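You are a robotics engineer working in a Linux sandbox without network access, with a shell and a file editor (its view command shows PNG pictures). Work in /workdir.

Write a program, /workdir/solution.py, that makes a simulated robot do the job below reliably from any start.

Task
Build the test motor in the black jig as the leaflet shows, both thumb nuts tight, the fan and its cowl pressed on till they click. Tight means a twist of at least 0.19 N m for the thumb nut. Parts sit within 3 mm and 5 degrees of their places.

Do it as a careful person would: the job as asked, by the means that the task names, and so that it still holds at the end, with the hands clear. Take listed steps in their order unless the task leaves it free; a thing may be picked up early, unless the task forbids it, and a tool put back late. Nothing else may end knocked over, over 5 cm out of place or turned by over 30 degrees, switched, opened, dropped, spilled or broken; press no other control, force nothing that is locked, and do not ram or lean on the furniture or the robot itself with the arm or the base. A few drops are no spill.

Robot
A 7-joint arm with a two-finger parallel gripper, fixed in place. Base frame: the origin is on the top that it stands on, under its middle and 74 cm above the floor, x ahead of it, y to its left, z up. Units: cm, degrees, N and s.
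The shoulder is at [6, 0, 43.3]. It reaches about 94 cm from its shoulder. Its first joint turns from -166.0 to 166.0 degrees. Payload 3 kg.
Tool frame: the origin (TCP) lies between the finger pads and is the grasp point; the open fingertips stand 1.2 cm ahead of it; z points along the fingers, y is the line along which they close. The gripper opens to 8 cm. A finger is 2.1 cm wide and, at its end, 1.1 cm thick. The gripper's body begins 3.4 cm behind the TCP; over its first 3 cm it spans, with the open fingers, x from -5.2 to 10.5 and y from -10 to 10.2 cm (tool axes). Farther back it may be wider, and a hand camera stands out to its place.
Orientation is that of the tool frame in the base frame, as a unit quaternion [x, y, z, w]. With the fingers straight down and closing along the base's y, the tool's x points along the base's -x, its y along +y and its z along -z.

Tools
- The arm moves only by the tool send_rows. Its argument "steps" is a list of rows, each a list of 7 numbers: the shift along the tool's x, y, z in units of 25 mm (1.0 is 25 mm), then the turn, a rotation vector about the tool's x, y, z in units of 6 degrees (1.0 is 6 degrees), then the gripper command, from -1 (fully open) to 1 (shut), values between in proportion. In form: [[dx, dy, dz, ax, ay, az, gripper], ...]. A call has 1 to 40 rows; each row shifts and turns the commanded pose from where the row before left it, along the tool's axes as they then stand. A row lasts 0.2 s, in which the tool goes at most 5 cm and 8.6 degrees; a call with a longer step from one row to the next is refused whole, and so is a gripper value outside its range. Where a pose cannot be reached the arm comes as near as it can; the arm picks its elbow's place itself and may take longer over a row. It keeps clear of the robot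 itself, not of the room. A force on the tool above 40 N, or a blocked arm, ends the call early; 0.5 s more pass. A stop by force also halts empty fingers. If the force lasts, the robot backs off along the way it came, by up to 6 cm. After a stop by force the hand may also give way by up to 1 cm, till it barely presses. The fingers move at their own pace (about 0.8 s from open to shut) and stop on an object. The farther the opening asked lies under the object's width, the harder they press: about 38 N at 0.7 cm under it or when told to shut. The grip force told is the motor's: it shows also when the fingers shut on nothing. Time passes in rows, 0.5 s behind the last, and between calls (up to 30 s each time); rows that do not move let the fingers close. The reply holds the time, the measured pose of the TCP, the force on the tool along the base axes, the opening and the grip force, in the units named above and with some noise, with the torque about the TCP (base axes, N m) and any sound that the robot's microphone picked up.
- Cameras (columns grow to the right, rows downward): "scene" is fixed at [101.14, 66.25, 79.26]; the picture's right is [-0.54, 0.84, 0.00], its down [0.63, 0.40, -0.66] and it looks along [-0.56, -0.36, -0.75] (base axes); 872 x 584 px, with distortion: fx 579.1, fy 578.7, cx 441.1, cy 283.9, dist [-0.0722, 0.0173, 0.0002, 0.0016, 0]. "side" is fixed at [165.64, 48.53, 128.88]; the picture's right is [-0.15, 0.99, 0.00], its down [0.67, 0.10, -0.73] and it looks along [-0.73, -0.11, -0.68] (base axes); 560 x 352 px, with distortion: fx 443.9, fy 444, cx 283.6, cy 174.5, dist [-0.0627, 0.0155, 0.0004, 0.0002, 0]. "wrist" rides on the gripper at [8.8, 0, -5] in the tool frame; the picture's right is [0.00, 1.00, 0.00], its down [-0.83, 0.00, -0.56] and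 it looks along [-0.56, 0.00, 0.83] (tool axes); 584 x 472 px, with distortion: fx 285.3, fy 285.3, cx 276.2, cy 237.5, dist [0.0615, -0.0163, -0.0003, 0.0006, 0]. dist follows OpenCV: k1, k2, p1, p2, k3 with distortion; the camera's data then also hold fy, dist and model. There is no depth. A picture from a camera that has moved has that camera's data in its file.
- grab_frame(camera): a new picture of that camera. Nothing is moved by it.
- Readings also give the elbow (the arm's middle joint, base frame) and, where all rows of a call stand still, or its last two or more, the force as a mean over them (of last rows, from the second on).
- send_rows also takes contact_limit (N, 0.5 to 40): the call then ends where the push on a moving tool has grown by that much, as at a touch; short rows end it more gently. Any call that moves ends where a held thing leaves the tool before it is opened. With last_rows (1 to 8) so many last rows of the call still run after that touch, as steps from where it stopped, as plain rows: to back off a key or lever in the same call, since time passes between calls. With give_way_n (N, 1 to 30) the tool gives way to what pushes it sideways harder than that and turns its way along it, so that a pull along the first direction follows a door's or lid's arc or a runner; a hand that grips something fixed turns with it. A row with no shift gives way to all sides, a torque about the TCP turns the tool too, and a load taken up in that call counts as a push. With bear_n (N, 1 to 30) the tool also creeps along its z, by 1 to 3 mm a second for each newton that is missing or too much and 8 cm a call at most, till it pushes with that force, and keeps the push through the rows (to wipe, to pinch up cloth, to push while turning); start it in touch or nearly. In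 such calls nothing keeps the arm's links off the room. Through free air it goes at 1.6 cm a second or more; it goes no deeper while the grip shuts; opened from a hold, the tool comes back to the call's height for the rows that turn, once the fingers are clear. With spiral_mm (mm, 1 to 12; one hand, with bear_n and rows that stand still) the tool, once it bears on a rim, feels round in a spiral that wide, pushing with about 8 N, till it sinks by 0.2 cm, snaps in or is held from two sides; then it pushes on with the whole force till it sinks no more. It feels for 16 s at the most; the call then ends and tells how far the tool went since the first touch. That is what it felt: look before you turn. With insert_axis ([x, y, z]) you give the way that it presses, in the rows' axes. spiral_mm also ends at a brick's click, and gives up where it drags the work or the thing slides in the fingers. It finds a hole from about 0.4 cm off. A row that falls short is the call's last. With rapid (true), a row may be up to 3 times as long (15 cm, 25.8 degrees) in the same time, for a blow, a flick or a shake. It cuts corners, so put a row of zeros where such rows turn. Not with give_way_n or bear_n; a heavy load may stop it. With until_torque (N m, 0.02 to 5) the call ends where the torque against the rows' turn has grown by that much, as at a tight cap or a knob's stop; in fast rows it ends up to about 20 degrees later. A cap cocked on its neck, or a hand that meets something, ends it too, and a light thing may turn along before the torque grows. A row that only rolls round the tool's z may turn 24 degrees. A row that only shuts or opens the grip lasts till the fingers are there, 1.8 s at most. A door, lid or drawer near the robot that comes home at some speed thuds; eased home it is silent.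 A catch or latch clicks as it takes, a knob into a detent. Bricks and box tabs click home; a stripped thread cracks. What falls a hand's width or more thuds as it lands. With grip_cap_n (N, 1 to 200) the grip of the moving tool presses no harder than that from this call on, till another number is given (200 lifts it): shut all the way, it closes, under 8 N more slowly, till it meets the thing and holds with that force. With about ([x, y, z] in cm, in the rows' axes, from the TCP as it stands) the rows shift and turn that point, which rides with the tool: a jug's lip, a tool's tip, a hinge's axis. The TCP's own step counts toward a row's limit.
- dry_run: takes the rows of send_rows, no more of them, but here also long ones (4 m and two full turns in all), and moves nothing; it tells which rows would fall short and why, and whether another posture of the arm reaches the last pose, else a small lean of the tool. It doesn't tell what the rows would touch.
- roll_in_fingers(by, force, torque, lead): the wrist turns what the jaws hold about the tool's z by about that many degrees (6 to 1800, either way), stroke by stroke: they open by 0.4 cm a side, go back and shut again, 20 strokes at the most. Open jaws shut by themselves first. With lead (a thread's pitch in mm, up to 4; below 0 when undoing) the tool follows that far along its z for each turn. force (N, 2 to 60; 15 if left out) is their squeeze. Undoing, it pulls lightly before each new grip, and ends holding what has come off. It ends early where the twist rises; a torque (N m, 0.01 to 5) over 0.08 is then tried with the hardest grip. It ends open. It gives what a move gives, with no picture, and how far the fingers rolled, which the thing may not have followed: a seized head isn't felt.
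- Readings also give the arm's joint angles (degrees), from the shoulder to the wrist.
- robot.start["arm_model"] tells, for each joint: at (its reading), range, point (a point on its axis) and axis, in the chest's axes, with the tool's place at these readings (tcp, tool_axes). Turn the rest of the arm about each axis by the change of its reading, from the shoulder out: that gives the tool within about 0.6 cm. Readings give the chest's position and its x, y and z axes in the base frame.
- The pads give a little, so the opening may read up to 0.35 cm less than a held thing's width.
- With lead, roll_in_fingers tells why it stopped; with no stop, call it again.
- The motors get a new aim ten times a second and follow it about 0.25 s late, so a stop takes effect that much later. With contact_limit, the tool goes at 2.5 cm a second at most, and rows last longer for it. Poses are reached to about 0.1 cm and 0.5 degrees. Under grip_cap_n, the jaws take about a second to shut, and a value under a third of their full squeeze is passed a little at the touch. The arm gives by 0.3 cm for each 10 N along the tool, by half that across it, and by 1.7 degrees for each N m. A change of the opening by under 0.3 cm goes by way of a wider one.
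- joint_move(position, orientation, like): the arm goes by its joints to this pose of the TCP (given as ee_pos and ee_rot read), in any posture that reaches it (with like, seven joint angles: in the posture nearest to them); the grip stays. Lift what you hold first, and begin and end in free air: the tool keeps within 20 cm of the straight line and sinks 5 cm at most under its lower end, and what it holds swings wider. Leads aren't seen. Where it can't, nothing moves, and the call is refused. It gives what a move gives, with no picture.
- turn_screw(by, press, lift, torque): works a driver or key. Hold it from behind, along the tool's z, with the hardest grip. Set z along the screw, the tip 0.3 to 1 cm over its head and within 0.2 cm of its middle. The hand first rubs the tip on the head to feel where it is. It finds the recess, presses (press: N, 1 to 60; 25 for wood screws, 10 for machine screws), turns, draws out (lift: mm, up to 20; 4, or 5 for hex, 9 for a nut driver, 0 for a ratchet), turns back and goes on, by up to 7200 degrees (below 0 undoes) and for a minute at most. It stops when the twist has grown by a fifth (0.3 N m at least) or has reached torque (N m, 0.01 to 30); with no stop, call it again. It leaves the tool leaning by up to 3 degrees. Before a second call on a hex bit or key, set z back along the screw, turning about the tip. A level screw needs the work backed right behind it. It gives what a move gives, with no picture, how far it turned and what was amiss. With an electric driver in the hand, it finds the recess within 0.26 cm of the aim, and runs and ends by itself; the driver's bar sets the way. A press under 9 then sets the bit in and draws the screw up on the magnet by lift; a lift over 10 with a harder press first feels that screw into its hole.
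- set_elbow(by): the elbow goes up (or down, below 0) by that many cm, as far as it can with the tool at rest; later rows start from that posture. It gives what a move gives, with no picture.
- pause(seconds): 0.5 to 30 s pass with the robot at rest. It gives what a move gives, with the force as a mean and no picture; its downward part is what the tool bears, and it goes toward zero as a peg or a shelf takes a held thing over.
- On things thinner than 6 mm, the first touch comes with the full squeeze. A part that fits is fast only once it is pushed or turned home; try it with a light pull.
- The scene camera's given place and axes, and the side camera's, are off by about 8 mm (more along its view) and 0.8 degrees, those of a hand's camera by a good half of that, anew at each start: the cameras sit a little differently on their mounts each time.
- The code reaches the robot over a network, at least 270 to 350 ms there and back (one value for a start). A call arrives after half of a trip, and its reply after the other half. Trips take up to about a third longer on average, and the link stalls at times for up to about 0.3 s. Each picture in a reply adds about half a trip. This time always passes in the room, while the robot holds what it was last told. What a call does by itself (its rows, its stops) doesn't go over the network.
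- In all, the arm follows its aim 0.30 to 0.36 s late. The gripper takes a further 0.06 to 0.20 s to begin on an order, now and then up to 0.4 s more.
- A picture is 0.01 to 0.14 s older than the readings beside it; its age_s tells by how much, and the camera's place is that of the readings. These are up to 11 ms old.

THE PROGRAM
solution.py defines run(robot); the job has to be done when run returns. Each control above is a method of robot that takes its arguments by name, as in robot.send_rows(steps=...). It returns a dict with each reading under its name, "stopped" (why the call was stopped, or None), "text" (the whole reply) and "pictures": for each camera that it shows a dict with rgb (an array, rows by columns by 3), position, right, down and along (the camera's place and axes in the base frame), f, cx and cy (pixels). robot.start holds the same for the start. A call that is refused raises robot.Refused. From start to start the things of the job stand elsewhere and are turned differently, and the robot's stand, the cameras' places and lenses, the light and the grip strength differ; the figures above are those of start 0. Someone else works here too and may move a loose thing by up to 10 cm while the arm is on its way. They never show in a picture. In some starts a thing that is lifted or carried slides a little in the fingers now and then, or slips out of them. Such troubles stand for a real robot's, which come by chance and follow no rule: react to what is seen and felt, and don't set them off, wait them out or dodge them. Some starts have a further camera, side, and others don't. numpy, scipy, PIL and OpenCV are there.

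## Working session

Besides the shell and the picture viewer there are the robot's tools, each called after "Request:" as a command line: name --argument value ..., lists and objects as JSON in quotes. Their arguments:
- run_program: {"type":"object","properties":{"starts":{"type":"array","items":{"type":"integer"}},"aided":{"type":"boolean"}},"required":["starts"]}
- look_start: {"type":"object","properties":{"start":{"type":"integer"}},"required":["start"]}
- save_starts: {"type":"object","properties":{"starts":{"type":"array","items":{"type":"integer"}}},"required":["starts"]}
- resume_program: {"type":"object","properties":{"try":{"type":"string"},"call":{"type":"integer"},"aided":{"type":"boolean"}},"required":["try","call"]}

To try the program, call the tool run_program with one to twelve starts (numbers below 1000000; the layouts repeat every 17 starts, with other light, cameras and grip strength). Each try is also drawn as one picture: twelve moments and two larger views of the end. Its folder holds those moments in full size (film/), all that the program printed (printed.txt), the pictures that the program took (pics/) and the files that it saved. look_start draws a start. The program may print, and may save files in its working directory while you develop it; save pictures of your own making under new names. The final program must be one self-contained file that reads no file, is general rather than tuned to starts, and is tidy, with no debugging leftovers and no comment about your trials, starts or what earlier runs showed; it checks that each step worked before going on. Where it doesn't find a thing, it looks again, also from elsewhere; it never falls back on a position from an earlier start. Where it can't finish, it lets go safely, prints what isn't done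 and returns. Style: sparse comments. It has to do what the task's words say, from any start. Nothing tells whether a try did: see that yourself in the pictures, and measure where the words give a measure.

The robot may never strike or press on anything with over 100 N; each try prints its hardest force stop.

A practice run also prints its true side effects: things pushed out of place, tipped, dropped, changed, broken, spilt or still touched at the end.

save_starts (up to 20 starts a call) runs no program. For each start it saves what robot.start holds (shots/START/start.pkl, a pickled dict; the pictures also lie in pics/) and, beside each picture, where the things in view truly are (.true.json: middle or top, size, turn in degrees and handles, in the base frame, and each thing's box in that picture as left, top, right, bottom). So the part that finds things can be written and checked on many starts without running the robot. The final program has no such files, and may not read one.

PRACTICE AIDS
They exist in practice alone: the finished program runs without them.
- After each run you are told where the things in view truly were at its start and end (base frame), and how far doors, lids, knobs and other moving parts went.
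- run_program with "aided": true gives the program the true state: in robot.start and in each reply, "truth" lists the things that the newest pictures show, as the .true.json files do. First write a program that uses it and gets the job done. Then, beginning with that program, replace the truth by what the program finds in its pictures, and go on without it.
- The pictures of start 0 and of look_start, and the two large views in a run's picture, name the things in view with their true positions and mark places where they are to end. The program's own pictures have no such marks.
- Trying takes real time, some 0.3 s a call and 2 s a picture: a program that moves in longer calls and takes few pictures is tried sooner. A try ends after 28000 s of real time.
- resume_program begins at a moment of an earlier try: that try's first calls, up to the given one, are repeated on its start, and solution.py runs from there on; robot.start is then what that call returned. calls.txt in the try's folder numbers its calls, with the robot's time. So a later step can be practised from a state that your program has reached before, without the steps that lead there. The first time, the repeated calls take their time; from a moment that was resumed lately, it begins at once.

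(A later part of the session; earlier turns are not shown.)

```bash
cd /workdir && cat src/a_base.py src/b_see.py src/b_shapes.py
```

```text
"""Builds the test motor in its jig, in the order of the leaflet. Units: cm, degrees, N."""
from collections import namedtuple

import cv2
import numpy as np
from scipy.optimize import least_squares
from scipy.spatial.transform import Rotation

UP = np.array([0.0, 0.0, 1.0])


class Failed(Exception):
    """A step that did not work."""


def vec(*values):
    return np.array(values, float)


def norm(v):
    return np.linalg.norm(v, axis=-1)


def wrap(angle, period=360):
    return (angle + period / 2) % period - period / 2


def heading(v):
    return np.degrees(np.arctan2(v[1], v[0]))


def level(yaw):
    return vec(np.cos(np.radians(yaw)), np.sin(np.radians(yaw)), 0)


def turn(rotvec):
    return Rotation.from_rotvec(rotvec, degrees=True).as_matrix()


def rotvec(matrix):
    return Rotation.from_matrix(matrix).as_rotvec(degrees=True)


def frame(position=(0, 0, 0), rotation=np.eye(3)):
    pose = np.eye(4)
    pose[:3, :3], pose[:3, 3] = rotation, position
    return pose


def upright(x, y, z=0.0, yaw=0.0):
    return frame((x, y, z), turn(UP * yaw))


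def hand_at(position, yaw, lean=0.0):
    """Fingers down, the camera looking towards yaw; lean swings the fingertips that way."""
    return frame(position, turn(UP * yaw) @ turn((0, 180 - lean, 0)))


def shifted(pose, shift):
    return frame(pose[:3, 3] + shift, pose[:3, :3])


def raised(pose, height):
    return shifted(pose, UP * height)


def inverse(pose):
    return frame(-pose[:3, :3].T @ pose[:3, 3], pose[:3, :3].T)


def carry(pose, points):
    return points @ np.swapaxes(pose[..., :3, :3], -1, -2) + pose[..., None, :3, 3]


def tilt_of(pose):
    return np.degrees(np.arccos(np.clip(pose[2, 2], -1, 1)))


# ---------------------------------------------------------------- pictures

# Lowest and highest warmth, greenness and lightness, as logarithms against the mat's.
COLOURS = {
    "mat": ((-0.15, -0.08, -9), (0.15, 0.2, 0.7)),
    "pale": ((0.0, -0.3, -0.6), (0.3, -0.115, 9)),
    "grey": ((-0.15, -0.3, -9), (0.2, -0.1, 9)),
    "dark": ((-0.2, -0.3, -9), (0.3, 0.1, -0.8)),
    "white": ((-0.05, -0.3, 0.25), (0.35, -0.13, 9)),
    "blue": ((-9, -0.1, -9), (-0.55, 0.4, 9)),
    "yellow": ((0.3, -0.1, -9), (9, 0.6, 9)),
    "copper": ((0.4, -0.3, -9), (9, -0.08, 9)),
    "orange": ((0.3, -9, -9), (9, -0.22, 9)),
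}
COLOUR_BLUR = 0.12, 0.045, 0.35


def strength(change, brightness):
    return np.clip(change / brightness / 0.12 - 0.3, 0, 1)


class View:
    """A picture with the pose of its camera (x right, y down, z ahead)."""

    def __init__(self, picture):
        self.rgb = np.ascontiguousarray(picture["rgb"])
        self.smooth = cv2.GaussianBlur(self.rgb.astype(np.float32), (0, 0), 0.6)
        axes = np.array([picture["right"], picture["down"], picture["along"]], float).T
        self.pose = frame(picture["position"], turn(rotvec(axes)))
        self.focal = vec(picture["f"], picture.get("fy", picture["f"]))
        self.centre = vec(picture["cx"], picture["cy"])
        self.dist = vec(*picture.get("dist", [0] * 5))
        self.size = vec(*self.rgb.shape[1::-1])
        self.free = np.full(self.rgb.shape[:2], 255, np.uint8)
        self.hand = None
        self.maps = {}

    @property
    def eye(self):
        return self.pose[:3, 3]

    def project(self, points, pose=None):
        pose = self.pose if pose is None else pose
        local = (points - pose[:3, 3]) @ pose[:3, :3]
        x, y = np.moveaxis(np.clip(local[..., :2] / np.maximum(local[..., 2:], 1e-3), -1.7, 1.7), -1, 0)
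        k1, k2, p1, p2, k3 = self.dist
        r = x * x + y * y
        bend = 1 + r * (k1 + r * (k2 + r * k3))
        return np.stack([x * bend + 2 * p1 * x * y + p2 * (r + 2 * x * x),
                         y * bend + 2 * p2 * x * y + p1 * (r + 2 * y * y)], -1) * self.focal + self.centre

    def rays(self, pixels):
        lens = vec((self.focal[0], 0, self.centre[0]), (0, self.focal[1], self.centre[1]), (0, 0, 1))
        flat = cv2.undistortPoints(np.array(pixels, float).reshape(-1, 1, 2), lens, self.dist)[:, 0]
        return np.c_[flat, np.ones(len(flat))] @ self.pose[:3, :3].T

    def on_level(self, pixels, height):
        rays = self.rays(pixels)
        return self.eye + rays * (height - self.eye[2]) / rays[:, 2:]

    def shows(self, pixels):
        column, row = np.moveaxis(np.clip(pixels, 0, self.size - 1).astype(int), -1, 0)
        return ((pixels > 3) & (pixels < self.size - 4)).all(-1) & (self.free[row, column] > 0)

    def sample(self, pixels, image=None):
        image = self.smooth if image is None else image
        count = pixels.size // 2
        grid = np.resize(pixels.astype(np.float32), (count // 256 + 1, 256, 2))
        values = cv2.remap(image, grid, None, cv2.INTER_LINEAR, borderMode=cv2.BORDER_REPLICATE)
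        return values.reshape(-1, *image.shape[2:])[:count].reshape(pixels.shape[:-1] + image.shape[2:])

    def colour(self, name):
        """How well each pixel fits a colour, from 0 to 1."""
        if not self.maps:
            red, green, blue = np.moveaxis(np.log(self.smooth + 6), -1, 0)
            tones = np.array([red - blue, green - (red + blue) / 2, (red + green + blue) / 3])
            plain = np.vstack([tones[:, (abs(tones[0]) < 0.3) & (green > 4)].T[::7], (0, 0.2, 4.7)])
            mat = plain[plain[:, 1] >= 0.72 * np.percentile(plain[:, 1], 95)]
            self.maps["tones"] = tones - np.median(mat, 0).astype(np.float32)[:, None, None]
            change = np.hypot(*(norm(np.gradient(self.smooth, axis=axis)) for axis in (0, 1)))
            self.maps["edge"] = cv2.dilate(strength(change, norm(self.smooth) + 25), np.ones((3, 3)))
        if name not in self.maps:
            beyond = [np.maximum(low - tone, tone - high) / blur
                      for tone, low, high, blur in zip(self.maps["tones"], *COLOURS[name], COLOUR_BLUR)]
            self.maps[name] = np.clip(1 - np.max(beyond, 0), 0, 1)
        return self.maps[name]

    def crossings(self, points, tangents, reach):
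        """Scans across an edge at each point: its pixel, its normal, and the change and level of colour on the way."""
        pixels = self.project(points)
        along = self.project(points + 0.01 * tangents) - pixels
        along /= norm(along)[:, None] + 1e-9
        across = along[:, ::-1] * (-1, 1)
        line = pixels[:, None] + np.arange(-reach - 0.5, reach + 0.6, 0.25)[:, None] * across[:, None]
        colours = sum(self.sample(line + k * along[:, None]) for k in (-1, 0, 1)) / 3
        return pixels, across, norm(colours[:, 4:] - colours[:, :-4]), norm(colours[:, 2:-2]) + 25


# ---------------------------------------------------------------- shapes

def box_gap(points, low, high):
    out = np.maximum(low - points, points - high)
    return norm(np.maximum(out, 0)) + np.minimum(out.max(-1), 0)


class Shape:
    """Tubes (inner and outer radius, foot, top, x), boxes (two corners) and drawn circles (radius, z, x).

    Spots are pairs of a colour and the points where it shows."""

    def __init__(self, tubes=(), boxes=(), circles=(), spots=(), period=0):
        self.spots, self.period = [(colour, np.vstack(points)) for colour, *points in spots], period
        self.tubes = np.array([(*tube, 0)[:5] for tube in tubes], float).reshape(-1, 5)
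        self.boxes = np.array(boxes, float).reshape(-1, 2, 3)
        circles = [(*circle, 0)[:3] for circle in circles]
        for inner, outer, foot, top, x in self.tubes:
            circles += [(r, z, x) for r in (inner, outer) for z in (foot, top) if r > 0]
        lines = []
        for radius, z, x in circles:
            angle = np.linspace(0, 2 * np.pi, int(14 + 14 * radius), endpoint=False)
            cos, sin = np.cos(angle), np.sin(angle)
            lines.append(np.c_[x + radius * cos, radius * sin, 0 * cos + z, -sin, cos, 0 * cos])
        for corners in self.boxes:
            for axis in range(3):
                for side in range(4):
                    start = corners[np.insert([side % 2, side // 2], axis, 0), range(3)]
                    lines.append(self.line(start, np.eye(3)[axis], corners[1, axis] - corners[0, axis]))
        self.lines = np.vstack(lines)
        self.radius = norm(self.lines[:, :2]).max()
        self.height = self.lines[:, 2].max()
        self.middle = (self.lines[:, :3].min(0) + self.lines[:, :3].max(0)) / 2
        self.reach = norm(self.lines[:, :3] - self.middle).max()

    @staticmethod
    def line(start, direction, length):
        count = int(length / 0.3)
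        steps = (np.arange(count) + 0.5) * length / max(count, 1)
        return np.c_[start + steps[:, None] * direction, np.tile(direction, (count, 1))]

    def blocks(self, eye, points, skin=0.03):
        """Which points it hides from the eye, both in its own frame."""
        ray = points - eye
        ray[abs(ray) < 1e-9] = 1e-9
        hidden = np.zeros(len(points), bool)
        for inner, outer, foot, top, x in self.tubes:
            ends = (vec(foot - skin / 3, top - skin)[:, None] - eye[2]) / ray[:, 2]
            first, last = np.clip(ends.min(0), 0, 1), np.clip(ends.max(0), 0, 1)
            start, flat = eye[:2] - (x, 0), ray[:, :2]
            nearest = np.clip(-flat @ start / (flat ** 2).sum(1), first, last)
            radii = norm(start + np.array([nearest, first, last])[..., None] * flat)
            hidden |= (last > first) & (radii[0] < outer - skin) & (radii[1:].max(0) > inner + skin * (inner > 0))
        for low, high in self.boxes:
            ends = (np.array([low + skin, high - skin])[:, None] - eye) / ray
            hidden |= np.maximum(ends.min(0).max(1), 0) < np.minimum(ends.max(0).min(1), 1)
        return hidden

    def gap(self, points):
        """The distance of points in its own frame from it, with the tubes taken as solid."""
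        gaps = [box_gap(points, low, high) for low, high in self.boxes]
        for _, outer, foot, top, x in self.tubes:
            flat = np.stack([np.hypot(points[..., 0] - x, points[..., 1]), points[..., 2]], -1)
            gaps.append(box_gap(flat, (-outer, foot), (outer, top)))
        return np.min(gaps, 0)

    def outline(self, eye):
        """Points and tangents of the edges that the eye sees, in its own frame."""
        lines = [self.lines]
        for _, outer, foot, top, x in self.tubes:
            towards = eye - (x, 0, 0)
            if norm(towards[:2]) > outer + 0.5:
                spread = np.degrees(np.arccos(outer / norm(towards[:2])))
                lines += [self.line(level(heading(towards) + side * spread) * outer + (x, 0, foot), UP, top - foot)
                          for side in (-1, 1)]
        lines = np.vstack(lines)
        return lines[~self.blocks(eye, lines[:, :3])]


def both_ends(*items):
    return [(*item[:-1], side * item[-1]) for item in items for side in (-1, 1)]


def mirrored(*boxes):
    return [np.sort(np.array(box) * (sx, sy, 1), 0) for box in boxes for sx in (-1, 1)
            for sy in ((-1, 1) if box[0][1] > 0 else (1,))]


def ring(radius, z, count=8):
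    return np.array([level(angle) * radius + UP * z for angle in np.arange(count) * 360 / count])


def fourfold(*points):
    return np.array([(sx * x, sy * y, z) for x, y, z in points for sx in (-1, 1) for sy in (-1, 1)])


STUD = 4.6
SHAPES = {
    "jig": Shape(
        boxes=[((-7.5, -3.5, 0), (7.5, 3.5, 3))], circles=[(0.8, 3)], period=180,
        spots=[("yellow", fourfold((6.25, 0.6, 3.6), (6.25, 1.6, 3.6), (5.1, 1.7, 3.6), (4.1, 1.7, 3.6))),
               ("grey", fourfold((2, 1, 3), (2, 2.8, 3), (6, 2.9, 3)))]),
    "block": Shape(
        boxes=[((-2.2, -2.2, 0), (2.2, 2.2, 3.5))], circles=[(0.55, 3.5)], period=90,
        spots=[("grey", ring(1.9, 3.3), ring(1.9, 0.3)), ("mat", ring(4, 2)), ("grey", fourfold((1.9, 1.9, 3.3)))]),
    "leaflet": Shape(
        boxes=[((-21, 0, 0), (21, 0.1, 29.7))], period=360,
        spots=[("white", [(x, 0, z) for x in np.linspace(-19, 19, 9) for z in np.linspace(2, 28, 6)]),
               ("edge", [(x, 0, z) for x in np.linspace(-20, 20, 9) for z in (0, 29.7)],
                [(x, 0, z) for x in (-21, 21) for z in range(3, 28, 4)])]),
    "front shield": Shape(
        tubes=[(0.62, 1.4, 0, 0.75), (1.38, 2.85, 0, 1.0), (1.38, 1.65, 1.0, 1.3)]
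        + both_ends((0, 0.55, 1.0, 7.2, STUD), (0, 0.3, 7.2, 9.4, STUD)),
        boxes=mirrored(((2.5, -1.2, 0), (5.7, 1.2, 1.0))), period=180,
        spots=[("pale", ring(2.3, 1)), ("mat", ring(3.8, 0.5)), ("pale", fourfold((3.5, 0.8, 1), (5.3, 0.8, 1)))]),
    "bearing": Shape(
        tubes=[(0.52, 1.3, 0, 1.2)], circles=[(0.72, 1.2), (1.08, 1.2)],
        spots=[("orange", ring(0.9, 1.2)), ("mat", ring(2, 1.2))]),
    "stator": Shape(
        tubes=[(1.72, 2.3, 0.65, 4.35), (1.78, 2.24, 4.35, 5.0), (1.78, 2.24, 0, 0.65)],
        spots=[("copper", ring(2, 4.8)), ("dark", ring(1, 2.5))]),
    "rotor": Shape(
        tubes=[(0, 0.5, 0, 10), (0, 1.55, 4.0, 6.85), (0, 0.75, 3.2, 7.65), (0, 0.35, 10, 11.3)],
        spots=[("grey", ring(1.15, 6.85)), ("edge", ring(1.55, 6.85), ring(0.6, 7.65, 4), ring(0.35, 11.3, 4)),
               ("mat", ring(2.4, 5.4))]),
    "housing": Shape(tubes=[(2.4, 2.8, 0, 6.2)], spots=[("blue", ring(2.6, 6), ring(2.6, 3))]),
    "rear shield": Shape(
        tubes=[(0.62, 2.85, 0.3, 1.3), (2.2, 2.5, 1.3, 1.6)],
        boxes=mirrored(((2.5, -1.2, 0.3), (5.7, 1.2, 1.28))), circles=both_ends((0.37, 1.28, STUD)), period=180,
        spots=[("pale", ring(1.8, 1.3)), ("mat", ring(3.8, 0.8)), ("pale", fourfold((3.5, 0.8, 1.3), (5.3, 0.8, 1.3)))]),
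    "nut": Shape(
        tubes=[(0.36, 1.25, 2.05, 3), (0.36, 0.8, 0, 2.05)],
        spots=[("yellow", ring(0.85, 2.7), ring(0.5, 0.8, 4)), ("mat", ring(2.2, 2))]),
    "fan": Shape(
        tubes=[(0.37, 0.8, 0.2, 2), (0.37, 2.1, 0, 0.2)],
        spots=[("grey", ring(1.7, 0.3), ring(0.58, 2, 4)), ("mat", ring(2.8, 0.3))]),
    "cowl": Shape(
        tubes=[(0, 2.85, 0, 3)], circles=[(r, 3) for r in (0.66, 1.08, 1.33, 1.72, 1.96, 2.34, 2.66)],
        spots=[("grey", ring(2.5, 2.8), ring(2.5, 0.3)), ("mat", ring(3.7, 1.5)), ("edge", ring(1.5, 3), ring(2.4, 3))]),
}
SHAPES.update({
    "jig fittings": Shape(boxes=mirrored(((5.7, -2.1, 3), (6.7, 2.1, 3.7)), ((3.6, 1.25, 3), (5.7, 2.1, 3.7)),
                                         ((7.5, -1.4, 0), (10.5, 1.4, 0.6)))),
    "stand": Shape(boxes=[((-20, -12.9, 6.7), (14.65, 21.7, 10.25)), ((-20, 11.5, 10), (-9, 22.5, 120))],
                   tubes=[(0, 10.8, 0, 7), (0, 7.5, 10, 48, 6), (0, 9.5, 10, 24, -2)]),
    "leaflet room": Shape(boxes=[((-22, -1, -2), (22, 20, 30.7))]),
    "wall": Shape(boxes=[((-70, 45, 0), (70, 55, 110))]),
    "unseen": Shape(boxes=[((-50, -18, 0), (50, 32, 11.5))]),
})
LEAFLET_LEAN = frame((0, 0, 0.6), turn((-30, 0, 0)))


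class Thing:
    def __init__(self, kind, pose=None, loose=False):
        self.kind, self.shape, self.pose, self.loose = kind, SHAPES[kind], pose, loose

    @property
    def middle(self):
        return carry(self.pose, self.shape.middle[None])[0]

    def local(self, points):
        return (points - self.pose[:3, 3]) @ self.pose[:3, :3]
```

```bash
cd /workdir && cat src/b_fit.py src/b_find.py src/c_kin.py src/d_room.py
```

```text
# ---------------------------------------------------------------- fitting shapes to edges

def nudged(pose, change):
    return pose @ frame(change[:3], turn(change[3:6]))


def behind(things, eye, points):
    hidden = np.zeros(len(points), bool)
    rays = (points - eye) / norm(points - eye)[:, None]
    for thing in things:
        middle = thing.middle - eye
        near = middle @ middle - (rays @ middle) ** 2 < thing.shape.reach ** 2
        if near.any():
            hidden[near] |= thing.shape.blocks(thing.local(eye), thing.local(points[near]))
    return hidden


def visible_edges(shape, pose, view, hidden):
    lines = shape.outline(carry(inverse(pose), view.eye[None])[0])
    points = carry(pose, lines[:, :3])
    return lines[view.shows(view.project(points)) & ~behind(hidden, view.eye, points)]


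def nearest_edges(change, brightness, reach):
    """For each scan, how far off its clearest edge lies in pixels, and how clear that is."""
    left, middle, right = change[:, :-2], change[:, 1:-1], change[:, 2:]
    steps = np.arange(-reach + 0.25, reach - 0.2, 0.25)
    middle_peaks = middle * ((middle >= left) & (middle > right))
    pick = np.arange(len(change)), (middle_peaks / brightness[:, 1:-1] * np.exp(-0.85 * (steps / reach) ** 2)).argmax(1)
    bend = np.minimum(left[pick] - 2 * middle[pick] + right[pick], -1e-6)
    offset = steps[pick[1]] + 0.25 * np.clip(0.5 * (left[pick] - right[pick]) / bend, -1, 1)
    return offset, strength(middle_peaks[pick], brightness[:, 1:-1][pick])


def best_trial(slope, change, brightness, reach):
    """Of many moves within the slack, the one that puts the most points on edges."""
    trials = np.random.default_rng(0).uniform(-1, 1, (min(30 ** len(slope), 3000), len(slope)))
    merit = np.tanh(change / brightness / 0.2)
    merit = np.pad(merit, ((0, 0), (1, 1)), constant_values=merit.mean())
    index = np.clip((trials @ slope + reach) * 4 + 1.5, 0, merit.shape[1] - 1).astype(int)
    return trials[merit[np.arange(len(merit)), index].mean(1).argmax()]


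def fit(shape, pose, views, slack, hidden=(), reaches=(12, 3, 2, 1.5), mount_slack=0, rest=np.eye(4)):
    """Moves a shape, within slack along and about the axes it has before rest, till it lies on the pictures' edges.

    Gives the pose, the share of the edges that were found, and the change of the camera on its mount."""
    scale = np.r_[slack, np.zeros(6) + mount_slack]
    free, cameras = np.flatnonzero(scale), [view.pose for view in views]
    x = np.zeros(12)

    def placed(x):
        return nudged(pose @ inverse(rest), x * scale) @ rest

    def moved(x):
        place, mount = placed(x), nudged(np.eye(4), (x * scale)[6:])
        seen = [view.project(carry(place, lines[:, :3]), camera @ mount) for view, camera, lines in zip(views, cameras, edges)]
        return dot(np.vstack(seen) - pixels, normals)

    for reach in reaches:
        place = placed(x)
        edges = [visible_edges(shape, place, view, hidden) for view in views]
        if sum(map(len, edges)) < 12:
            return pose, 0.0, np.eye(4)
        scans = [view.crossings(carry(place, lines[:, :3]), lines[:, 3:] @ place[:3, :3].T, reach)
                 for view, lines in zip(views, edges)]
        pixels, normals, change, brightness = map(np.vstack, zip(*scans))
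        slope = np.array([moved(x + 1e-3 * np.eye(12)[i]) / 1e-3 for i in free])
        offset, weight = nearest_edges(change, brightness, reach)
        if reach > 8:
            x[free] += best_trial(slope, change, brightness, reach)
            continue
        step = np.zeros(len(free))
        for _ in range(6):
            trust = weight / (1 + ((step @ slope - offset) / (0.25 * reach)) ** 2)
            step = np.linalg.solve(slope * trust @ slope.T + np.eye(len(free)), slope @ (trust * offset) - x[free])
        x[free] += step
        for view, camera in zip(views, cameras):
            view.pose = nudged(camera, (x * scale)[6:])
    support = np.mean(weight * (abs(moved(x) - offset) < 0.8))
    return placed(x), support, nudged(np.eye(4), (x * scale)[6:])


def likeness(shape, poses, views, hidden=(), groups=None):
    """For each pose, how well the pictures show the shape's colours there; with three, the worst is left out."""
    middles = carry(poses, shape.spots[0][1].mean(0)[None])[:, 0]
    scores = np.full((len(views), len(poses)), np.nan)
    for score, view in zip(scores, views):
        seen = np.flatnonzero(view.shows(view.project(middles)))
        seen = seen[~behind(hidden, view.eye, middles[seen])]
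        score[seen] = 1
        for colour, points in shape.spots[:groups]:
            seen = seen[score[seen] > 0.02]
            shares = view.sample(view.project(carry(poses[seen], points)), view.colour(colour))
            if colour == "mat":
                shares = 0.3 + np.minimum(shares, np.roll(shares, len(points) // 2, 1))
            score[seen] *= np.minimum(shares.mean(1), 1)
    count = np.isfinite(scores).sum(0)
    worst = np.where(count > 2, np.nan_to_num(scores, nan=1).min(0, initial=1), 0)
    return (np.nansum(scores, 0) - worst) / (count - (count > 2) + 0.3)


def grid(middle, length, width, step):
    """Places on the bench round a pose."""
    x, y = np.meshgrid(*(np.arange(-side / 2, side / 2 + 1e-6, step) for side in (length, width)))
    return carry(middle, np.c_[x.ravel(), y.ravel(), 0 * x.ravel()])


def spread(places, yaws, rest=np.eye(4)):
    poses = np.tile([upright(0, 0, 0, yaw) @ rest for yaw in yaws], (len(places), 1, 1, 1))
    poses[..., :3, 3] += places[:, None]
    return poses.reshape(-1, 4, 4)


def peaks(poses, scores, count, apart=3.0):
    found = []
    while len(found) < count and len(scores) and scores.max() > 0.05:
        found.append(poses[scores.argmax()])
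        others = norm(poses[:, :2, 3] - found[-1][:2, 3]) > apart
        poses, scores = poses[others], scores[others]
    return found


def facing(views, point, hidden=()):
    """The views that show a point, the nearest first."""
    views = [view for view in views if view.shows(view.project(point)) and not behind(hidden, view.eye, point[None])[0]]
    return sorted(views, key=lambda view: norm(view.eye - point))


def search(shape, places, views, hidden=(), count=5, yaws=None, rest=np.eye(4)):
    """The best match for a shape that rests on one of the places, as merit and pose."""
    if yaws is None:
        rough = likeness(shape, spread(places, [0]), views, hidden, groups=2)
        places = places[np.argsort(-rough)[:min(1200, (rough > 0.08).sum())]]
        yaws = np.arange(0, shape.period or 1, 10)
    poses = spread(places, yaws, rest)
    found = [(0.0, None)]
    for pose in peaks(poses, likeness(shape, poses, views, hidden), count):
        near = facing(views, carry(pose, shape.middle[None])[0], hidden)[:4]
        pose, support, _ = fit(shape, pose, near, (0.8, 0.8, 0, 0, 0, 8 * (len(yaws) > 1)), hidden, (12, 2, 1.5), rest=rest)
        found.append((support * likeness(shape, pose[None], near, hidden)[0], pose))
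    return max(found, key=lambda item: item[0])


# ---------------------------------------------------------------- arm geometry

def dot(a, b):
    return (a * b).sum(-1)


def swing(axis, angle, v):
    """Turns vectors about an axis by angles in radians."""
    cos, sin = np.cos(angle)[..., None], np.sin(angle)[..., None]
    return v * cos + np.cross(axis, v) * sin + axis * dot(axis, v)[..., None] * (1 - cos)


def angle_about(axis, v, goal):
    return np.arctan2(dot(axis, np.cross(v, goal)), dot(v, goal) - dot(axis, v) * dot(axis, goal))


def two_turns(first, second, v, goal, branch):
    """Angles about two square axes, the second applied first, that bring v to goal; nan where none do."""
    a, b = dot(first, goal), dot(second, v)
    rest = dot(v, v) - a * a - b * b
    side = branch * np.sqrt(np.where(rest > 0, rest, np.nan))
    middle = a[..., None] * first + b[..., None] * second + side[..., None] * np.cross(first, second)
    return angle_about(first, middle, goal), angle_about(second, v, middle)


class Kinematics:
    def __init__(self, start):
        model, chest = start["arm_model"], vec(*start["chest position"])
        self.at = vec(*model["at"])
        self.low, self.high = np.array(model["range"], float).T
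        self.points = np.array(model["point"]) + chest
        self.axes = np.array(model["axis"]) / norm(model["axis"])[:, None]
        self.tool = frame(model["tcp"] + chest, turn(rotvec(np.array(model["tool_axes"]).T)))
        self.shoulder = self.points[0]

    def forward(self, joints):
        """Tool poses, joint points and joint axes for rows of joint angles."""
        pose = np.tile(np.eye(4), (len(joints), 1, 1))
        points, axes = [], []
        for point, axis, angle in zip(self.points, self.axes, (joints - self.at).T):
            points.append(pose[:, :3, :3] @ point + pose[:, :3, 3])
            axes.append(pose[:, :3, :3] @ axis)
            step = np.tile(np.eye(4), (len(joints), 1, 1))
            step[:, :3, :3] = turn(angle[:, None] * axis)
            step[:, :3, 3] = point - step[:, :3, :3] @ point
            pose = pose @ step
        return pose @ self.tool, np.stack(points, 1), np.stack(axes, 1)

    def postures(self, pose):
        """Rows of all joint angles that reach a pose, in steps of the last joint."""
        axes, points = self.axes, self.points
        shoulder, elbow, wrist = points[0], points[3], points[4]
        move = pose @ inverse(self.tool)
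        last = np.radians(np.arange(self.low[6] + 4, self.high[6] - 4, 1.5) - self.at[6])
        seen = points[6] + swing(axes[6], last, carry(inverse(move), shoulder[None]) - points[6]) - wrist
        upper, fore = (v - axes[3] * dot(axes[3], v) for v in (shoulder - elbow, wrist - elbow))
        cos = (dot(upper, upper) + dot(fore, fore) - dot(seen, seen)) / (2 * norm(upper) * norm(fore))
        inner = angle_about(axes[3], fore, upper)
        bend = inner - np.sign(inner) * np.arccos(np.where(abs(cos) < 0.999, cos, np.nan))
        branches = vec((1, 1), (1, -1), (-1, 1), (-1, -1)).T[..., None]
        roll, pitch = two_turns(axes[4], axes[5], seen,
                                elbow + swing(axes[3], -bend, shoulder - elbow) - wrist, branches[0])

        def by_shoulder(v):
            for axis, angle in zip(axes[3:], (bend, roll, pitch, last)):
                v = swing(axis, -angle, v)
            return v @ move[:3, :3].T

        base, lift = two_turns(axes[0], axes[1], axes[2] + 0 * seen, by_shoulder(axes[2]), branches[1])
        swivel = angle_about(axes[2], axes[1], swing(axes[1], -lift, swing(axes[0], -base, by_shoulder(axes[1]))))
        joints = np.stack(np.broadcast_arrays(base, lift, swivel, bend, roll, pitch, last), -1).reshape(-1, 7)
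        middle = (self.low + self.high) / 2
        joints = middle + wrap(np.degrees(joints[np.isfinite(joints).all(1)]) + self.at - middle)
        return joints[((joints > self.low + 3) & (joints < self.high - 3)).all(1) & (abs(joints[:, [2, 4]]) < 110).all(1)]

    def solve(self, pose, near=None):
        """The easiest posture for a pose, or the one nearest to given angles; None if there is none."""
        joints = self.postures(pose)
        if not len(joints):
            return None
        room = np.minimum(joints - self.low, self.high - joints)
        cost = (np.maximum(15 - room, 0) ** 2).sum(1) * 10
        if near is None:
            cost += joints[:, 2] ** 2 + 0.15 * joints[:, 4] ** 2
        else:
            cost += ((joints - near) ** 2).sum(1)
        return joints[cost.argmin()]


def shell(low, high, step=1.0):
    """Points on the faces of a box."""
    ticks = [np.linspace(a, b, int(np.ceil(abs(b - a) / step)) + 1) for a, b in zip(low, high)]
    grid = np.stack(np.meshgrid(*ticks), -1).reshape(-1, 3)
    return grid[(np.isclose(grid, low) | np.isclose(grid, high)).any(1)]


def balls(points, radius=0.0):
    return np.c_[points, np.full(len(points), radius)]


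def hand_balls():
    """The gripper's body with its camera and flange, as centres and radii in the tool frame."""
    round_part = np.linspace((0, -5.8, -7.7), (0, 6.2, -7.0), 9)
    box = shell((-3.15, -10.1, -10), (3.15, 10.25, -3.4), 1.3)
    box = box[norm(box[:, None] - round_part).min(1) > 4.6]
    fittings = [shell((-5.25, -1.7, -8), (-3.5, 1.7, -4.45), 1.8), shell((7.5, -1.4, -8.5), (10.6, 1.4, -5.1), 1.7)]
    return np.vstack([balls(round_part, 4.75), balls(np.vstack([box, *fittings])),
                      vec((5.8, 0, -8.2, 0.7), (0, 0, -13, 5), (0, 0, -18, 5.5), (0, 0, -24, 6), (-4.2, -4.2, -12.7, 3.8))])


HAND = hand_balls()


def finger_points(opening):
    finger = np.vstack([shell((-1.05, 0, -0.4), (1.05, 1.1, 1.2), 1.1), shell((-1.05, 0, -3.4), (1.05, 2.3, -0.4), 1.2)])
    finger[:, 1] += opening / 2
    return np.vstack([finger, finger * (1, -1, 1)])


def link_balls(points, axes):
    """Centres and radii of balls that cover the wrist, the forearm and the elbow."""
    elbow, wrist, knuckle = points[:, 3], points[:, 4], points[:, 6] - 10.7 * axes[:, 6]
    centres = [wrist, wrist + 7 * axes[:, 5], (wrist + knuckle) / 2, wrist - 10 * axes[:, 4] + 6 * axes[:, 5],
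               wrist - 19 * axes[:, 4], wrist - 28 * axes[:, 4], elbow]
    return np.stack(centres, 1), vec(6.5, 6.5, 6.5, 6, 7, 7.5, 10)


# ---------------------------------------------------------------- moving

def gaps(things, points, far=12.0):
    """The distance of each point from the nearest of the things, up to far."""
    gap = np.full(points.shape[:-1], far)
    for thing in things:
        near = norm(points - thing.middle) < thing.shape.reach + far
        if near.any():
            gap[near] = np.minimum(gap[near], thing.shape.gap(thing.local(points[near])))
    return gap


NO_LOAD = np.zeros((0, 3))


class Slipped(Failed):
    """The part has left the fingers."""


class Arm:
    def __init__(self, robot, things):
        self.robot, self.things = robot, things
        self.kinematics = Kinematics(robot.start)
        self.opening = 8.0
        self.load = NO_LOAD
        self.hub = vec(45, 0, 0)
        self.note(robot.start)
        self.pose = self.measured

    def note(self, reply):
        self.reply = reply
        self.measured = frame(reply["ee_pos"], Rotation.from_quat(reply["ee_rot"]).as_matrix())
        self.joints = vec(*reply["joint angles"])
        self.width = reply["grip_width"]
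        self.force = vec(*reply.get("mean force", reply["contact_force"]))

    def obstacles(self, skip=()):
        return [thing for thing in self.things if thing.pose is not None and thing not in skip]

    def clearance(self, joints, opening=None, skip=(), load=None):
        """For rows of joint angles, the least gap to the room; the bench counts 2 cm lower."""
        tool, points, axes = self.kinematics.forward(np.atleast_2d(joints))
        fingers = finger_points(self.width if opening is None else opening)
        hand = np.vstack([HAND, balls(fingers), balls(self.load if load is None else load)])
        centres, radii = link_balls(points, axes)
        centres = np.concatenate([carry(tool, hand[:, :3]), centres], 1)
        radii = np.r_[hand[:, 3], radii]
        floor = (centres[..., 2] - radii).min(1)
        room = (gaps(self.obstacles(skip), centres, 14.0) - radii).min(1)
        return np.minimum(room, np.where(floor > 0.08, floor + 2, floor - 0.1))

    def posture(self, pose, near=None):
        return self.kinematics.solve(pose, near)

    def postures(self, poses):
        """Joint angles that follow a list of poses without a change of posture, or None."""
        path = []
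        for pose in poses:
            joints = self.posture(pose, path[-1] if path else None)
            if joints is None or path and abs(joints - path[-1]).max() > 40:
                return None
            path.append(joints)

    def routes(self, goal, joints):
        yield [(goal, joints)]
        here = self.pose
        lowest = min(here[2, 3], goal[2, 3])
        for height in [lowest + 3, lowest + 6, lowest + 10, lowest + 15, 26, 33, 40]:
            ends = [raised(p, max(0, height - p[2, 3])) for p in (here, goal)]
            vias = [(p, self.posture(p, q)) for p, q, end in zip(ends, (self.joints, joints), (here, goal))
                    if p[2, 3] > end[2, 3] + 0.5]
            yield vias + [(goal, joints)]
            if height > 25:
                middle = hand_at(self.hub + UP * height, heading(self.hub))
                split = int(ends[0][2, 3] > here[2, 3] + 0.5)
                yield vias[:split] + [(middle, self.posture(middle))] + vias[split:] + [(goal, joints)]

    def travel(self, goal, joints=None, margin=2.0):
        """Goes through free air to a pose, by the first route that keeps clear of the room."""
        joints = self.posture(goal) if joints is None else joints
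        if joints is None:
            raise Failed("a pose is out of reach")
        enough = min(margin, self.clearance([self.joints, joints]).min() - 0.15)
        best, best_gap = None, -np.inf
        for route in self.routes(goal, joints):
            if all(q is not None for _, q in route):
                stops = [self.joints] + [q for _, q in route]
                sweep = [np.linspace(a, b, int(abs(b - a).max() / 2) + 2) for a, b in zip(stops, stops[1:])]
                gap = self.clearance(np.vstack(sweep)).min()
                if gap > best_gap:
                    best, best_gap = route, gap
                if gap >= enough:
                    break
        if best_gap < min(enough, 0.3):
            raise Failed("no clear way for the arm")
        for pose, q in best:
            self.jump(pose, q)

    def rise(self):
        """Lifts the hand over all parts."""
        lowest = carry(self.pose, np.vstack([HAND[:, :3], finger_points(8), self.load]))[:, 2].min()
        if lowest < 13:
            self.travel(raised(self.pose, 13.5 - lowest))

    def jump(self, pose, joints=None):
        """One move by the joints; it ends more exactly than rows do."""
        joints = self.joints if joints is None else joints
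        try:
            self.note(self.robot.joint_move(position=pose[:3, 3].tolist(), like=joints.tolist(),
                                            orientation=Rotation.from_matrix(pose[:3, :3]).as_quat().tolist()))
        except self.robot.Refused as refusal:
            raise Failed(f"a move was refused: {refusal}")
        self.pose = self.measured if self.reply["stopped"] else pose
        self.check_load()
        if self.reply["stopped"]:
            raise Failed(f"a move was stopped: {self.reply['stopped']}")

    def check_load(self):
        if len(self.load) and self.opening == 0 and self.width < 0.3:
            self.pose = self.measured
            raise Slipped("the part slipped out of the fingers")

    def rows(self, rows, **options):
        grip = float(np.clip(1 - self.opening / 4, -1, 1))
        self.note(self.robot.send_rows(steps=[[*map(float, row), grip] for row in rows], **options))
        self.check_load()

    def slide(self, goal, pace=2.0, **options):
        """Goes straight to a pose, pace cm a row; tells whether it got there without a stop."""
        start = self.pose
        shift, spin = goal[:3, 3] - start[:3, 3], rotvec(start[:3, :3].T @ goal[:3, :3])
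        count = int(np.clip(np.ceil(max(norm(shift) / pace, norm(spin) / 6)), 1, 40))
        self.rows([[*(shift @ start[:3, :3] @ turn(spin * i / count) / count / 2.5), *(spin / count / 6)]
                   for i in range(count)], **options)
        if self.reply["stopped"]:
            done = (self.measured[:3, 3] - start[:3, 3]) @ shift / max(shift @ shift, 1e-6)
            goal = frame(start[:3, 3] + shift * done, start[:3, :3] @ turn(spin * np.clip(done, 0, 1)))
        self.pose = goal
        return not self.reply["stopped"]

    def grip(self, opening, **options):
        self.opening = opening
        self.rows([[0] * 6], **options)

    def feel(self):
        self.note(self.robot.pause(seconds=0.5))
        return self.force
```

```bash
cd /workdir && cat src/e_plan.py src/f_sight.py
```

```text
# ---------------------------------------------------------------- planning grasps

ANY_HEADING = range(0, 360, 10)
ANY_LEAN = 0, -15, 15, -30, 30, -42, 42, -52, -58

# Where a part is gripped (x and z on it), its width there and the hand's headings against its long axis.
# The first grip is the one to mount it with; the others serve to move it.
GRIPS = {
    "front shield": [(STUD, 7.1, 1.1, (90, 270)), (STUD, 7.1, 1.1, (45, 65, 115, 135, 225, 245, 295, 315))],
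    "bearing": [(0, 1.45, 2.6, ANY_HEADING)],
    "stator": [(0, 5.0, 4.6, ANY_HEADING)],
    "rotor": [(0, 9.6, 1.0, ANY_HEADING)],
    "housing": [(0, 6.5, 5.6, ANY_HEADING)],
    "rear shield": [(0, 1.6, 5.7, (0, 180)), (0, 1.6, 5.7, (20, 38, 142, 160, 200, 218, 322, 340)), (4.3, 1.4, 2.4, (0, 180))],
    "nut": [(0, 2.7, 2.5, ANY_HEADING)],
    "fan": [(0, 2.25, 1.6, ANY_HEADING)],
    "cowl": [(0, 2.3, 5.7, ANY_HEADING)],
}


def hand_poses(grip, lean):
    """Poses of the hand in the frame of a part that stands upright."""
    x, z, _, headings = grip
    sin, cos = abs(np.sin(np.radians(lean))), np.cos(np.radians(lean))
    z = max(z, 1.2 * cos + 1.05 * sin + 0.22)
    back = -np.sign(lean) * max(1.2 * sin - 1.05 * cos, 0)
    return [hand_at(vec(end, 0, z) + back * level(yaw), yaw, lean) for end in {x, -x} for yaw in headings]


class Reach:
    """A pose of the hand at a part, with a straight way out of it."""

    def __init__(self, arm, part, pose, way, opening, skip):
        self.pose, self.way, self.opening = pose, way, opening
        self.above, self.held = shifted(pose, way), inverse(pose) @ part.pose
        self.joints = arm.postures([shifted(pose, way * share) for share in (0, 0.3, 0.6, 1)])
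        self.gap = -np.inf
        if self.joints is not None:
            self.gap = arm.clearance(self.joints, opening, (part, *skip), NO_LOAD).min()


def ways_out(part, pose, opening):
    """Straight moves that take the open fingers clear of a part: up, or backwards for a leaning hand."""
    directions = [UP]
    if pose[2, 2] > -0.8:
        back = -pose[:3, 2] * (1, 1, 0) / norm(pose[:2, 2])
        directions += [0.6 * UP + 0.8 * back, 0.2 * UP + 0.98 * back]
    between = carry(pose, shell((-1.05, -opening / 2 - 1, -3), (1.05, opening / 2 + 1, 1.2)))
    for direction in directions:
        lengths = np.arange(2, 14, 0.25)
        clear = gaps([part], between + lengths[:, None, None] * direction).min(1) > 1.5
        yield direction * lengths[clear.argmax()]


def best_reach(arm, part, poses, opening, skip=(), enough=1.5):
    """Of some poses of the hand at a part, the one with the most room and the easiest posture; or None."""
    options = []
    for pose in poses:
        joints = arm.posture(pose)
        if joints is not None and (gaps([part], carry(pose, HAND[:, :3])) - HAND[:, 3]).min() > 0.1:
            gap = arm.clearance(joints, opening, (part, *skip), NO_LOAD)[0]
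            strain = 2e-3 * (abs(joints[2]) + abs(joints[4]) / 2 + abs(joints[6] - arm.kinematics.at[6]) / 3)
            options.append((min(gap, enough) - strain, gap, strain, pose))
    best, best_merit = None, -np.inf
    for merit, gap, strain, pose in sorted(options, key=lambda option: -option[0]):
        if gap > 0 and merit > best_merit + 0.05:
            for way in ways_out(part, pose, opening):
                reach = Reach(arm, part, pose, way, opening, skip)
                if reach.gap > 0 and min(reach.gap, enough) - strain > best_merit + 0.05:
                    best, best_merit = reach, min(reach.gap, enough) - strain
    return best


def plan_grasp(arm, part, grips, leans, good=0.7, skip=()):
    """The first of the grasps with a good gap round it, or else the roomiest; None if there is none."""
    best = None
    for lean in leans:
        for grip in grips:
            poses = [part.pose @ pose for pose in hand_poses(grip, lean)]
            reach = best_reach(arm, part, poses, min(grip[2] + 1.5, 8), skip)
            if reach and (not best or reach.gap > best.gap):
                best, best.width = reach, grip[2]
            if best and best.gap > good:
                return best
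    return best


# ---------------------------------------------------------------- looking

SEARCH_ORDER = ["housing", "stator", "bearing", "nut", "rear shield", "front shield", "fan", "cowl", "block", "rotor"]
SURE = 0.12


class Sight:
    """Finds things with the cameras and keeps their poses up to date."""

    def __init__(self, arm):
        self.arm, self.things = arm, arm.things
        self.mount = inverse(arm.measured) @ View(arm.robot.start["pictures"]["wrist"]).pose
        self.bench = None
        self.unseen = Thing("unseen")
        self.leaflet = Thing("leaflet room")
        self.jig = [Thing("jig"), Thing("jig fittings")]
        self.things += [Thing("stand", np.eye(4)), *self.jig, self.leaflet, self.unseen]

    def snap(self, camera="wrist"):
        view = View(self.arm.robot.grab_frame(camera=camera)["pictures"][camera])
        if camera == "wrist":
            view.hand, view.pose = self.arm.pose, self.arm.pose @ self.mount
            for finger in np.split(finger_points(self.arm.width), 2):
                pixels = view.project(carry(view.hand, np.vstack([finger, finger - 2 * UP])))
                cv2.fillConvexPoly(view.free, cv2.convexHull(pixels.astype(np.int32)), 0)
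            view.free = cv2.erode(view.free, np.ones((9, 9)))
        return view

    def screens(self, *skip):
        """The things that may hide others."""
        return self.arm.obstacles((self.unseen, self.leaflet, *skip))

    def look_at(self, point, distance, yaw=None, lean=-15, spread=90):
        """A picture of a point from about that distance and direction; None if the arm cannot get there."""
        yaw = heading(point) if yaw is None else yaw
        changes = [(turned, leant, farther) for turned in range(-spread, spread + 1, 15)
                   for leant in (0, 12, -12, 25, -25, 40) for farther in (0, 5)]
        refusals = 0
        for turned, leant, farther in sorted(changes, key=lambda c: abs(c[0]) / 2 + abs(c[1]) + 4 * c[2]):
            pose = hand_at(point, yaw + turned, lean + leant)
            pose = shifted(pose, -pose[:3, :3] @ (self.mount[:3, 2] * (distance + farther) + self.mount[:3, 3]))
            joints = self.arm.posture(pose)
            if joints is not None and self.arm.clearance(joints)[0] > 1.5 and refusals < 3:
                try:
                    self.arm.travel(pose, joints)
                    return self.snap()
                except Slipped:
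                    raise
                except Failed:
                    refusals += 1
        return None

    def place_bench(self, pose):
        self.bench = self.unseen.pose = self.jig[0].pose = self.jig[1].pose = pose
        self.arm.hub = pose[:3, 3]

    def find_bench(self):
        """Finds the jig, the leaflet behind it and the wall; gives the leaflet's pose against the jig's."""
        cameras = [name for name in ("scene", "side") if name in self.arm.robot.start["pictures"]]
        for aside in (0, 0, 25, -50):
            if aside:
                self.arm.jump(upright(0, 0, 0, aside) @ raised(self.arm.pose, max(42 - self.arm.pose[2, 3], 0)))
            for view in map(self.snap, cameras):
                merit, jig = search(SHAPES["jig"], grid(upright(40, 0), 70, 130, 0.5), [view], count=3)
                if merit < 0.25:
                    continue
                bench = max((jig, jig @ upright(0, 0, 0, 180)), key=lambda pose: view.sample(
                    view.project(grid(pose @ upright(0, 23), 80, 6, 1)), view.colour("mat")).mean())
                merit, leaflet = search(SHAPES["leaflet"], grid(bench @ upright(0, 27), 60, 22, 0.7), [view], count=3,
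                                        yaws=heading(bench[:3, 0]) + np.arange(-20, 21, 4), rest=LEAFLET_LEAN)
                if merit > 0.15:
                    self.place_bench(bench)
                    self.leaflet.pose = shifted(leaflet, -2 * bench[:3, 1])
                    self.things.append(Thing("wall", bench))
                    return inverse(bench) @ leaflet
        raise Failed("the jig and the leaflet were not found")

    def survey(self):
        outwards = np.sign(self.bench[:3, 0] @ self.bench[:3, 3])
        out = heading(self.bench[:3, 0] * outwards)
        stops = [(0, -3, 0), (20, -3, 0), (36, -3, 0), (36, 15, 0), (20, 15, 0), (0, 15, 0),
                 (-12, 15, 180), (-28, 15, 180), (-28, -3, 180), (-12, -3, 180)]
        views = [self.look_at(carry(self.bench, vec((along * outwards, across, 0)))[0], 36, out + turned, -12)
                 for along, across, turned in stops]
        return [view for view in views if view]

    def under_stand(self):
        views = [self.look_at(vec(x, y, 0), 34, yaw, 22) for x, y, yaw in ((13, 0, 180), (12, 12, 215), (8, 17, 255))]
        return [view for view in views if view]

    def calibrate(self, views):
        """Measures the jig's pose and the hand camera's place on its mount together."""
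        shape, fittings = self.jig[0].shape, self.jig[1]
        corners = shell((-7.5, -3.5, 3), (7.5, 3.5, 3), 7.5)
        seen = []
        for view in views:
            if view.shows(view.project(carry(self.bench, corners))).mean() > 0.8:
                merit, pose = search(shape, grid(self.bench, 9, 9, 0.4), [view], count=1,
                                     yaws=heading(self.bench[:3, 0]) + np.arange(-8, 9, 4))
                if merit > 0.05:
                    fittings.pose = pose
                    pose, support, _ = fit(shape, pose, [view], (0.5, 0.5, 0.5, 1, 1, 2), [fittings], (6, 4, 3, 2))
                    if support > 0.3:
                        seen.append((view, view.project(carry(pose, corners))))
        if len(seen) < 4:
            raise Failed("the hand camera did not see the jig often enough")

        def misses(x):
            points = carry(self.bench @ upright(x[0], x[1], 0, x[2]), corners)
            return np.ravel([view.project(points, view.hand @ nudged(self.mount, x[3:])) - pixels for view, pixels in seen])

        x = least_squares(misses, np.zeros(9), loss="soft_l1").x
        self.place_bench(self.bench @ upright(x[0], x[1], 0, x[2]))
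        self.mount = nudged(self.mount, x[3:])
        for view in views:
            view.pose = view.hand @ self.mount
        pose, _, change = fit(shape, self.bench, views, (1, 1, 0, 0, 0, 2), [fittings], (3, 2, 1.5, 1.5),
                              mount_slack=(0.4, 0.4, 0.4, 0.6, 0.6, 0.6))
        self.place_bench(pose)
        self.mount = self.mount @ change

    def explore(self):
        """Finds the fixtures and all parts."""
        leaflet = self.find_bench()
        views = self.survey()
        out = heading(self.bench[:3, 3])
        for turned, lean in (110, -10), (55, -35), (0, 10), (-55, -35), (-110, -10), (180, -30):
            views += filter(None, [self.look_at(self.bench[:3, 3] + 3 * UP, 22, out + turned, lean, 30)])
        self.calibrate(views)
        rough = self.bench @ leaflet
        fine, support, _ = fit(SHAPES["leaflet"], rough, views, (2, 2, 0, 0, 0, 3), self.screens(), (20, 10, 3, 2),
                               rest=LEAFLET_LEAN)
        self.leaflet.pose = fine if support > 0.55 else shifted(rough, -1.5 * self.bench[:3, 1])
        for more in (list, self.under_stand, self.survey):
            views += more()
            if self.locate(self.missing(), grid(self.bench @ upright(0, 7), 100, 46, 0.4), views):
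                break
        self.unseen.pose = None

    def missing(self):
        things = [thing for thing in self.things if thing.pose is None and thing.kind in SEARCH_ORDER]
        return sorted(things, key=lambda thing: SEARCH_ORDER.index(thing.kind))

    def locate(self, things, places, views):
        """Searches the places for things; tells whether all were found."""
        for thing in things:
            screens = self.screens()
            free = places[gaps(screens, places + UP * 0.7, 3.0) > 0.6]
            free = free[gaps([other for other in screens if other.kind == "rotor"], free + 5 * UP, 3.0) > 0.6]
            merit, pose = search(thing.shape, free, views, screens)
            thing.pose = pose if merit > SURE else None
        return all(thing.pose is not None for thing in things)

    def recognise(self, part, view):
        """How well a view shows a part near its last pose, and the pose that it shows."""
        screens = self.screens(part)
        pose, support, _ = fit(part.shape, part.pose, [view], (0.6, 0.6, 0, 0, 0, 6 * bool(part.shape.period)), screens,
                               (16, 3, 2, 1.5))
        return support * likeness(part.shape, pose[None], [view], screens)[0], pose

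    def in_view(self, part, view):
        points = carry(part.pose, part.shape.spots[0][1])
        return view.shows(view.project(points)).mean() > 0.8 and behind(self.screens(part), view.eye, points).mean() < 0.3

    def review(self, view, target=None):
        """Checks the loose parts in a view and finds those that were moved; tells whether all had stayed."""
        moved = []
        for part in self.screens():
            if part.loose and norm(part.middle - view.eye) < 45 and self.in_view(part, view):
                merit, pose = self.recognise(part, view)
                if merit < 0.5 * SURE:
                    moved.append(part)
                elif part is target:
                    part.pose = pose
        for part in moved:
            self.find_again(part)
        return not moved

    def find_again(self, part, near=None):
        """Looks for a part round a place from two sides, and then all over the bench."""
        near = (part.middle if near is None else near) * (1, 1, 0)
        part.pose, self.unseen.pose = None, self.bench
        self.arm.rise()
        views = [self.look_at(near, 32, heading(near) + turned, -15) for turned in (-50, 50)]
        views = [view for view in views if view]
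        if not self.locate([part], grid(upright(*near), 28, 28, 0.4), views):
            for more in (self.survey, self.under_stand):
                views += more()
                if self.locate([part], grid(self.bench @ upright(0, 7), 100, 46, 0.4), views):
                    break
        self.unseen.pose = None
        if part.pose is None:
            raise Failed(f"the {part.kind} was not found")

    def in_hand(self, part, held):
        """The part's pose in the fingers, which let it slide and swing between them only, and the fit's support."""
        view = self.snap()
        spin = 4 * (part.kind == "front shield")
        pose, support, _ = fit(part.shape, view.hand @ held, [view], (0.5, 0.03, 0.7, 0.3, 6, spin), (), (24, 10, 4, 3, 2),
                               rest=held)
        return inverse(view.hand) @ pose, support
```

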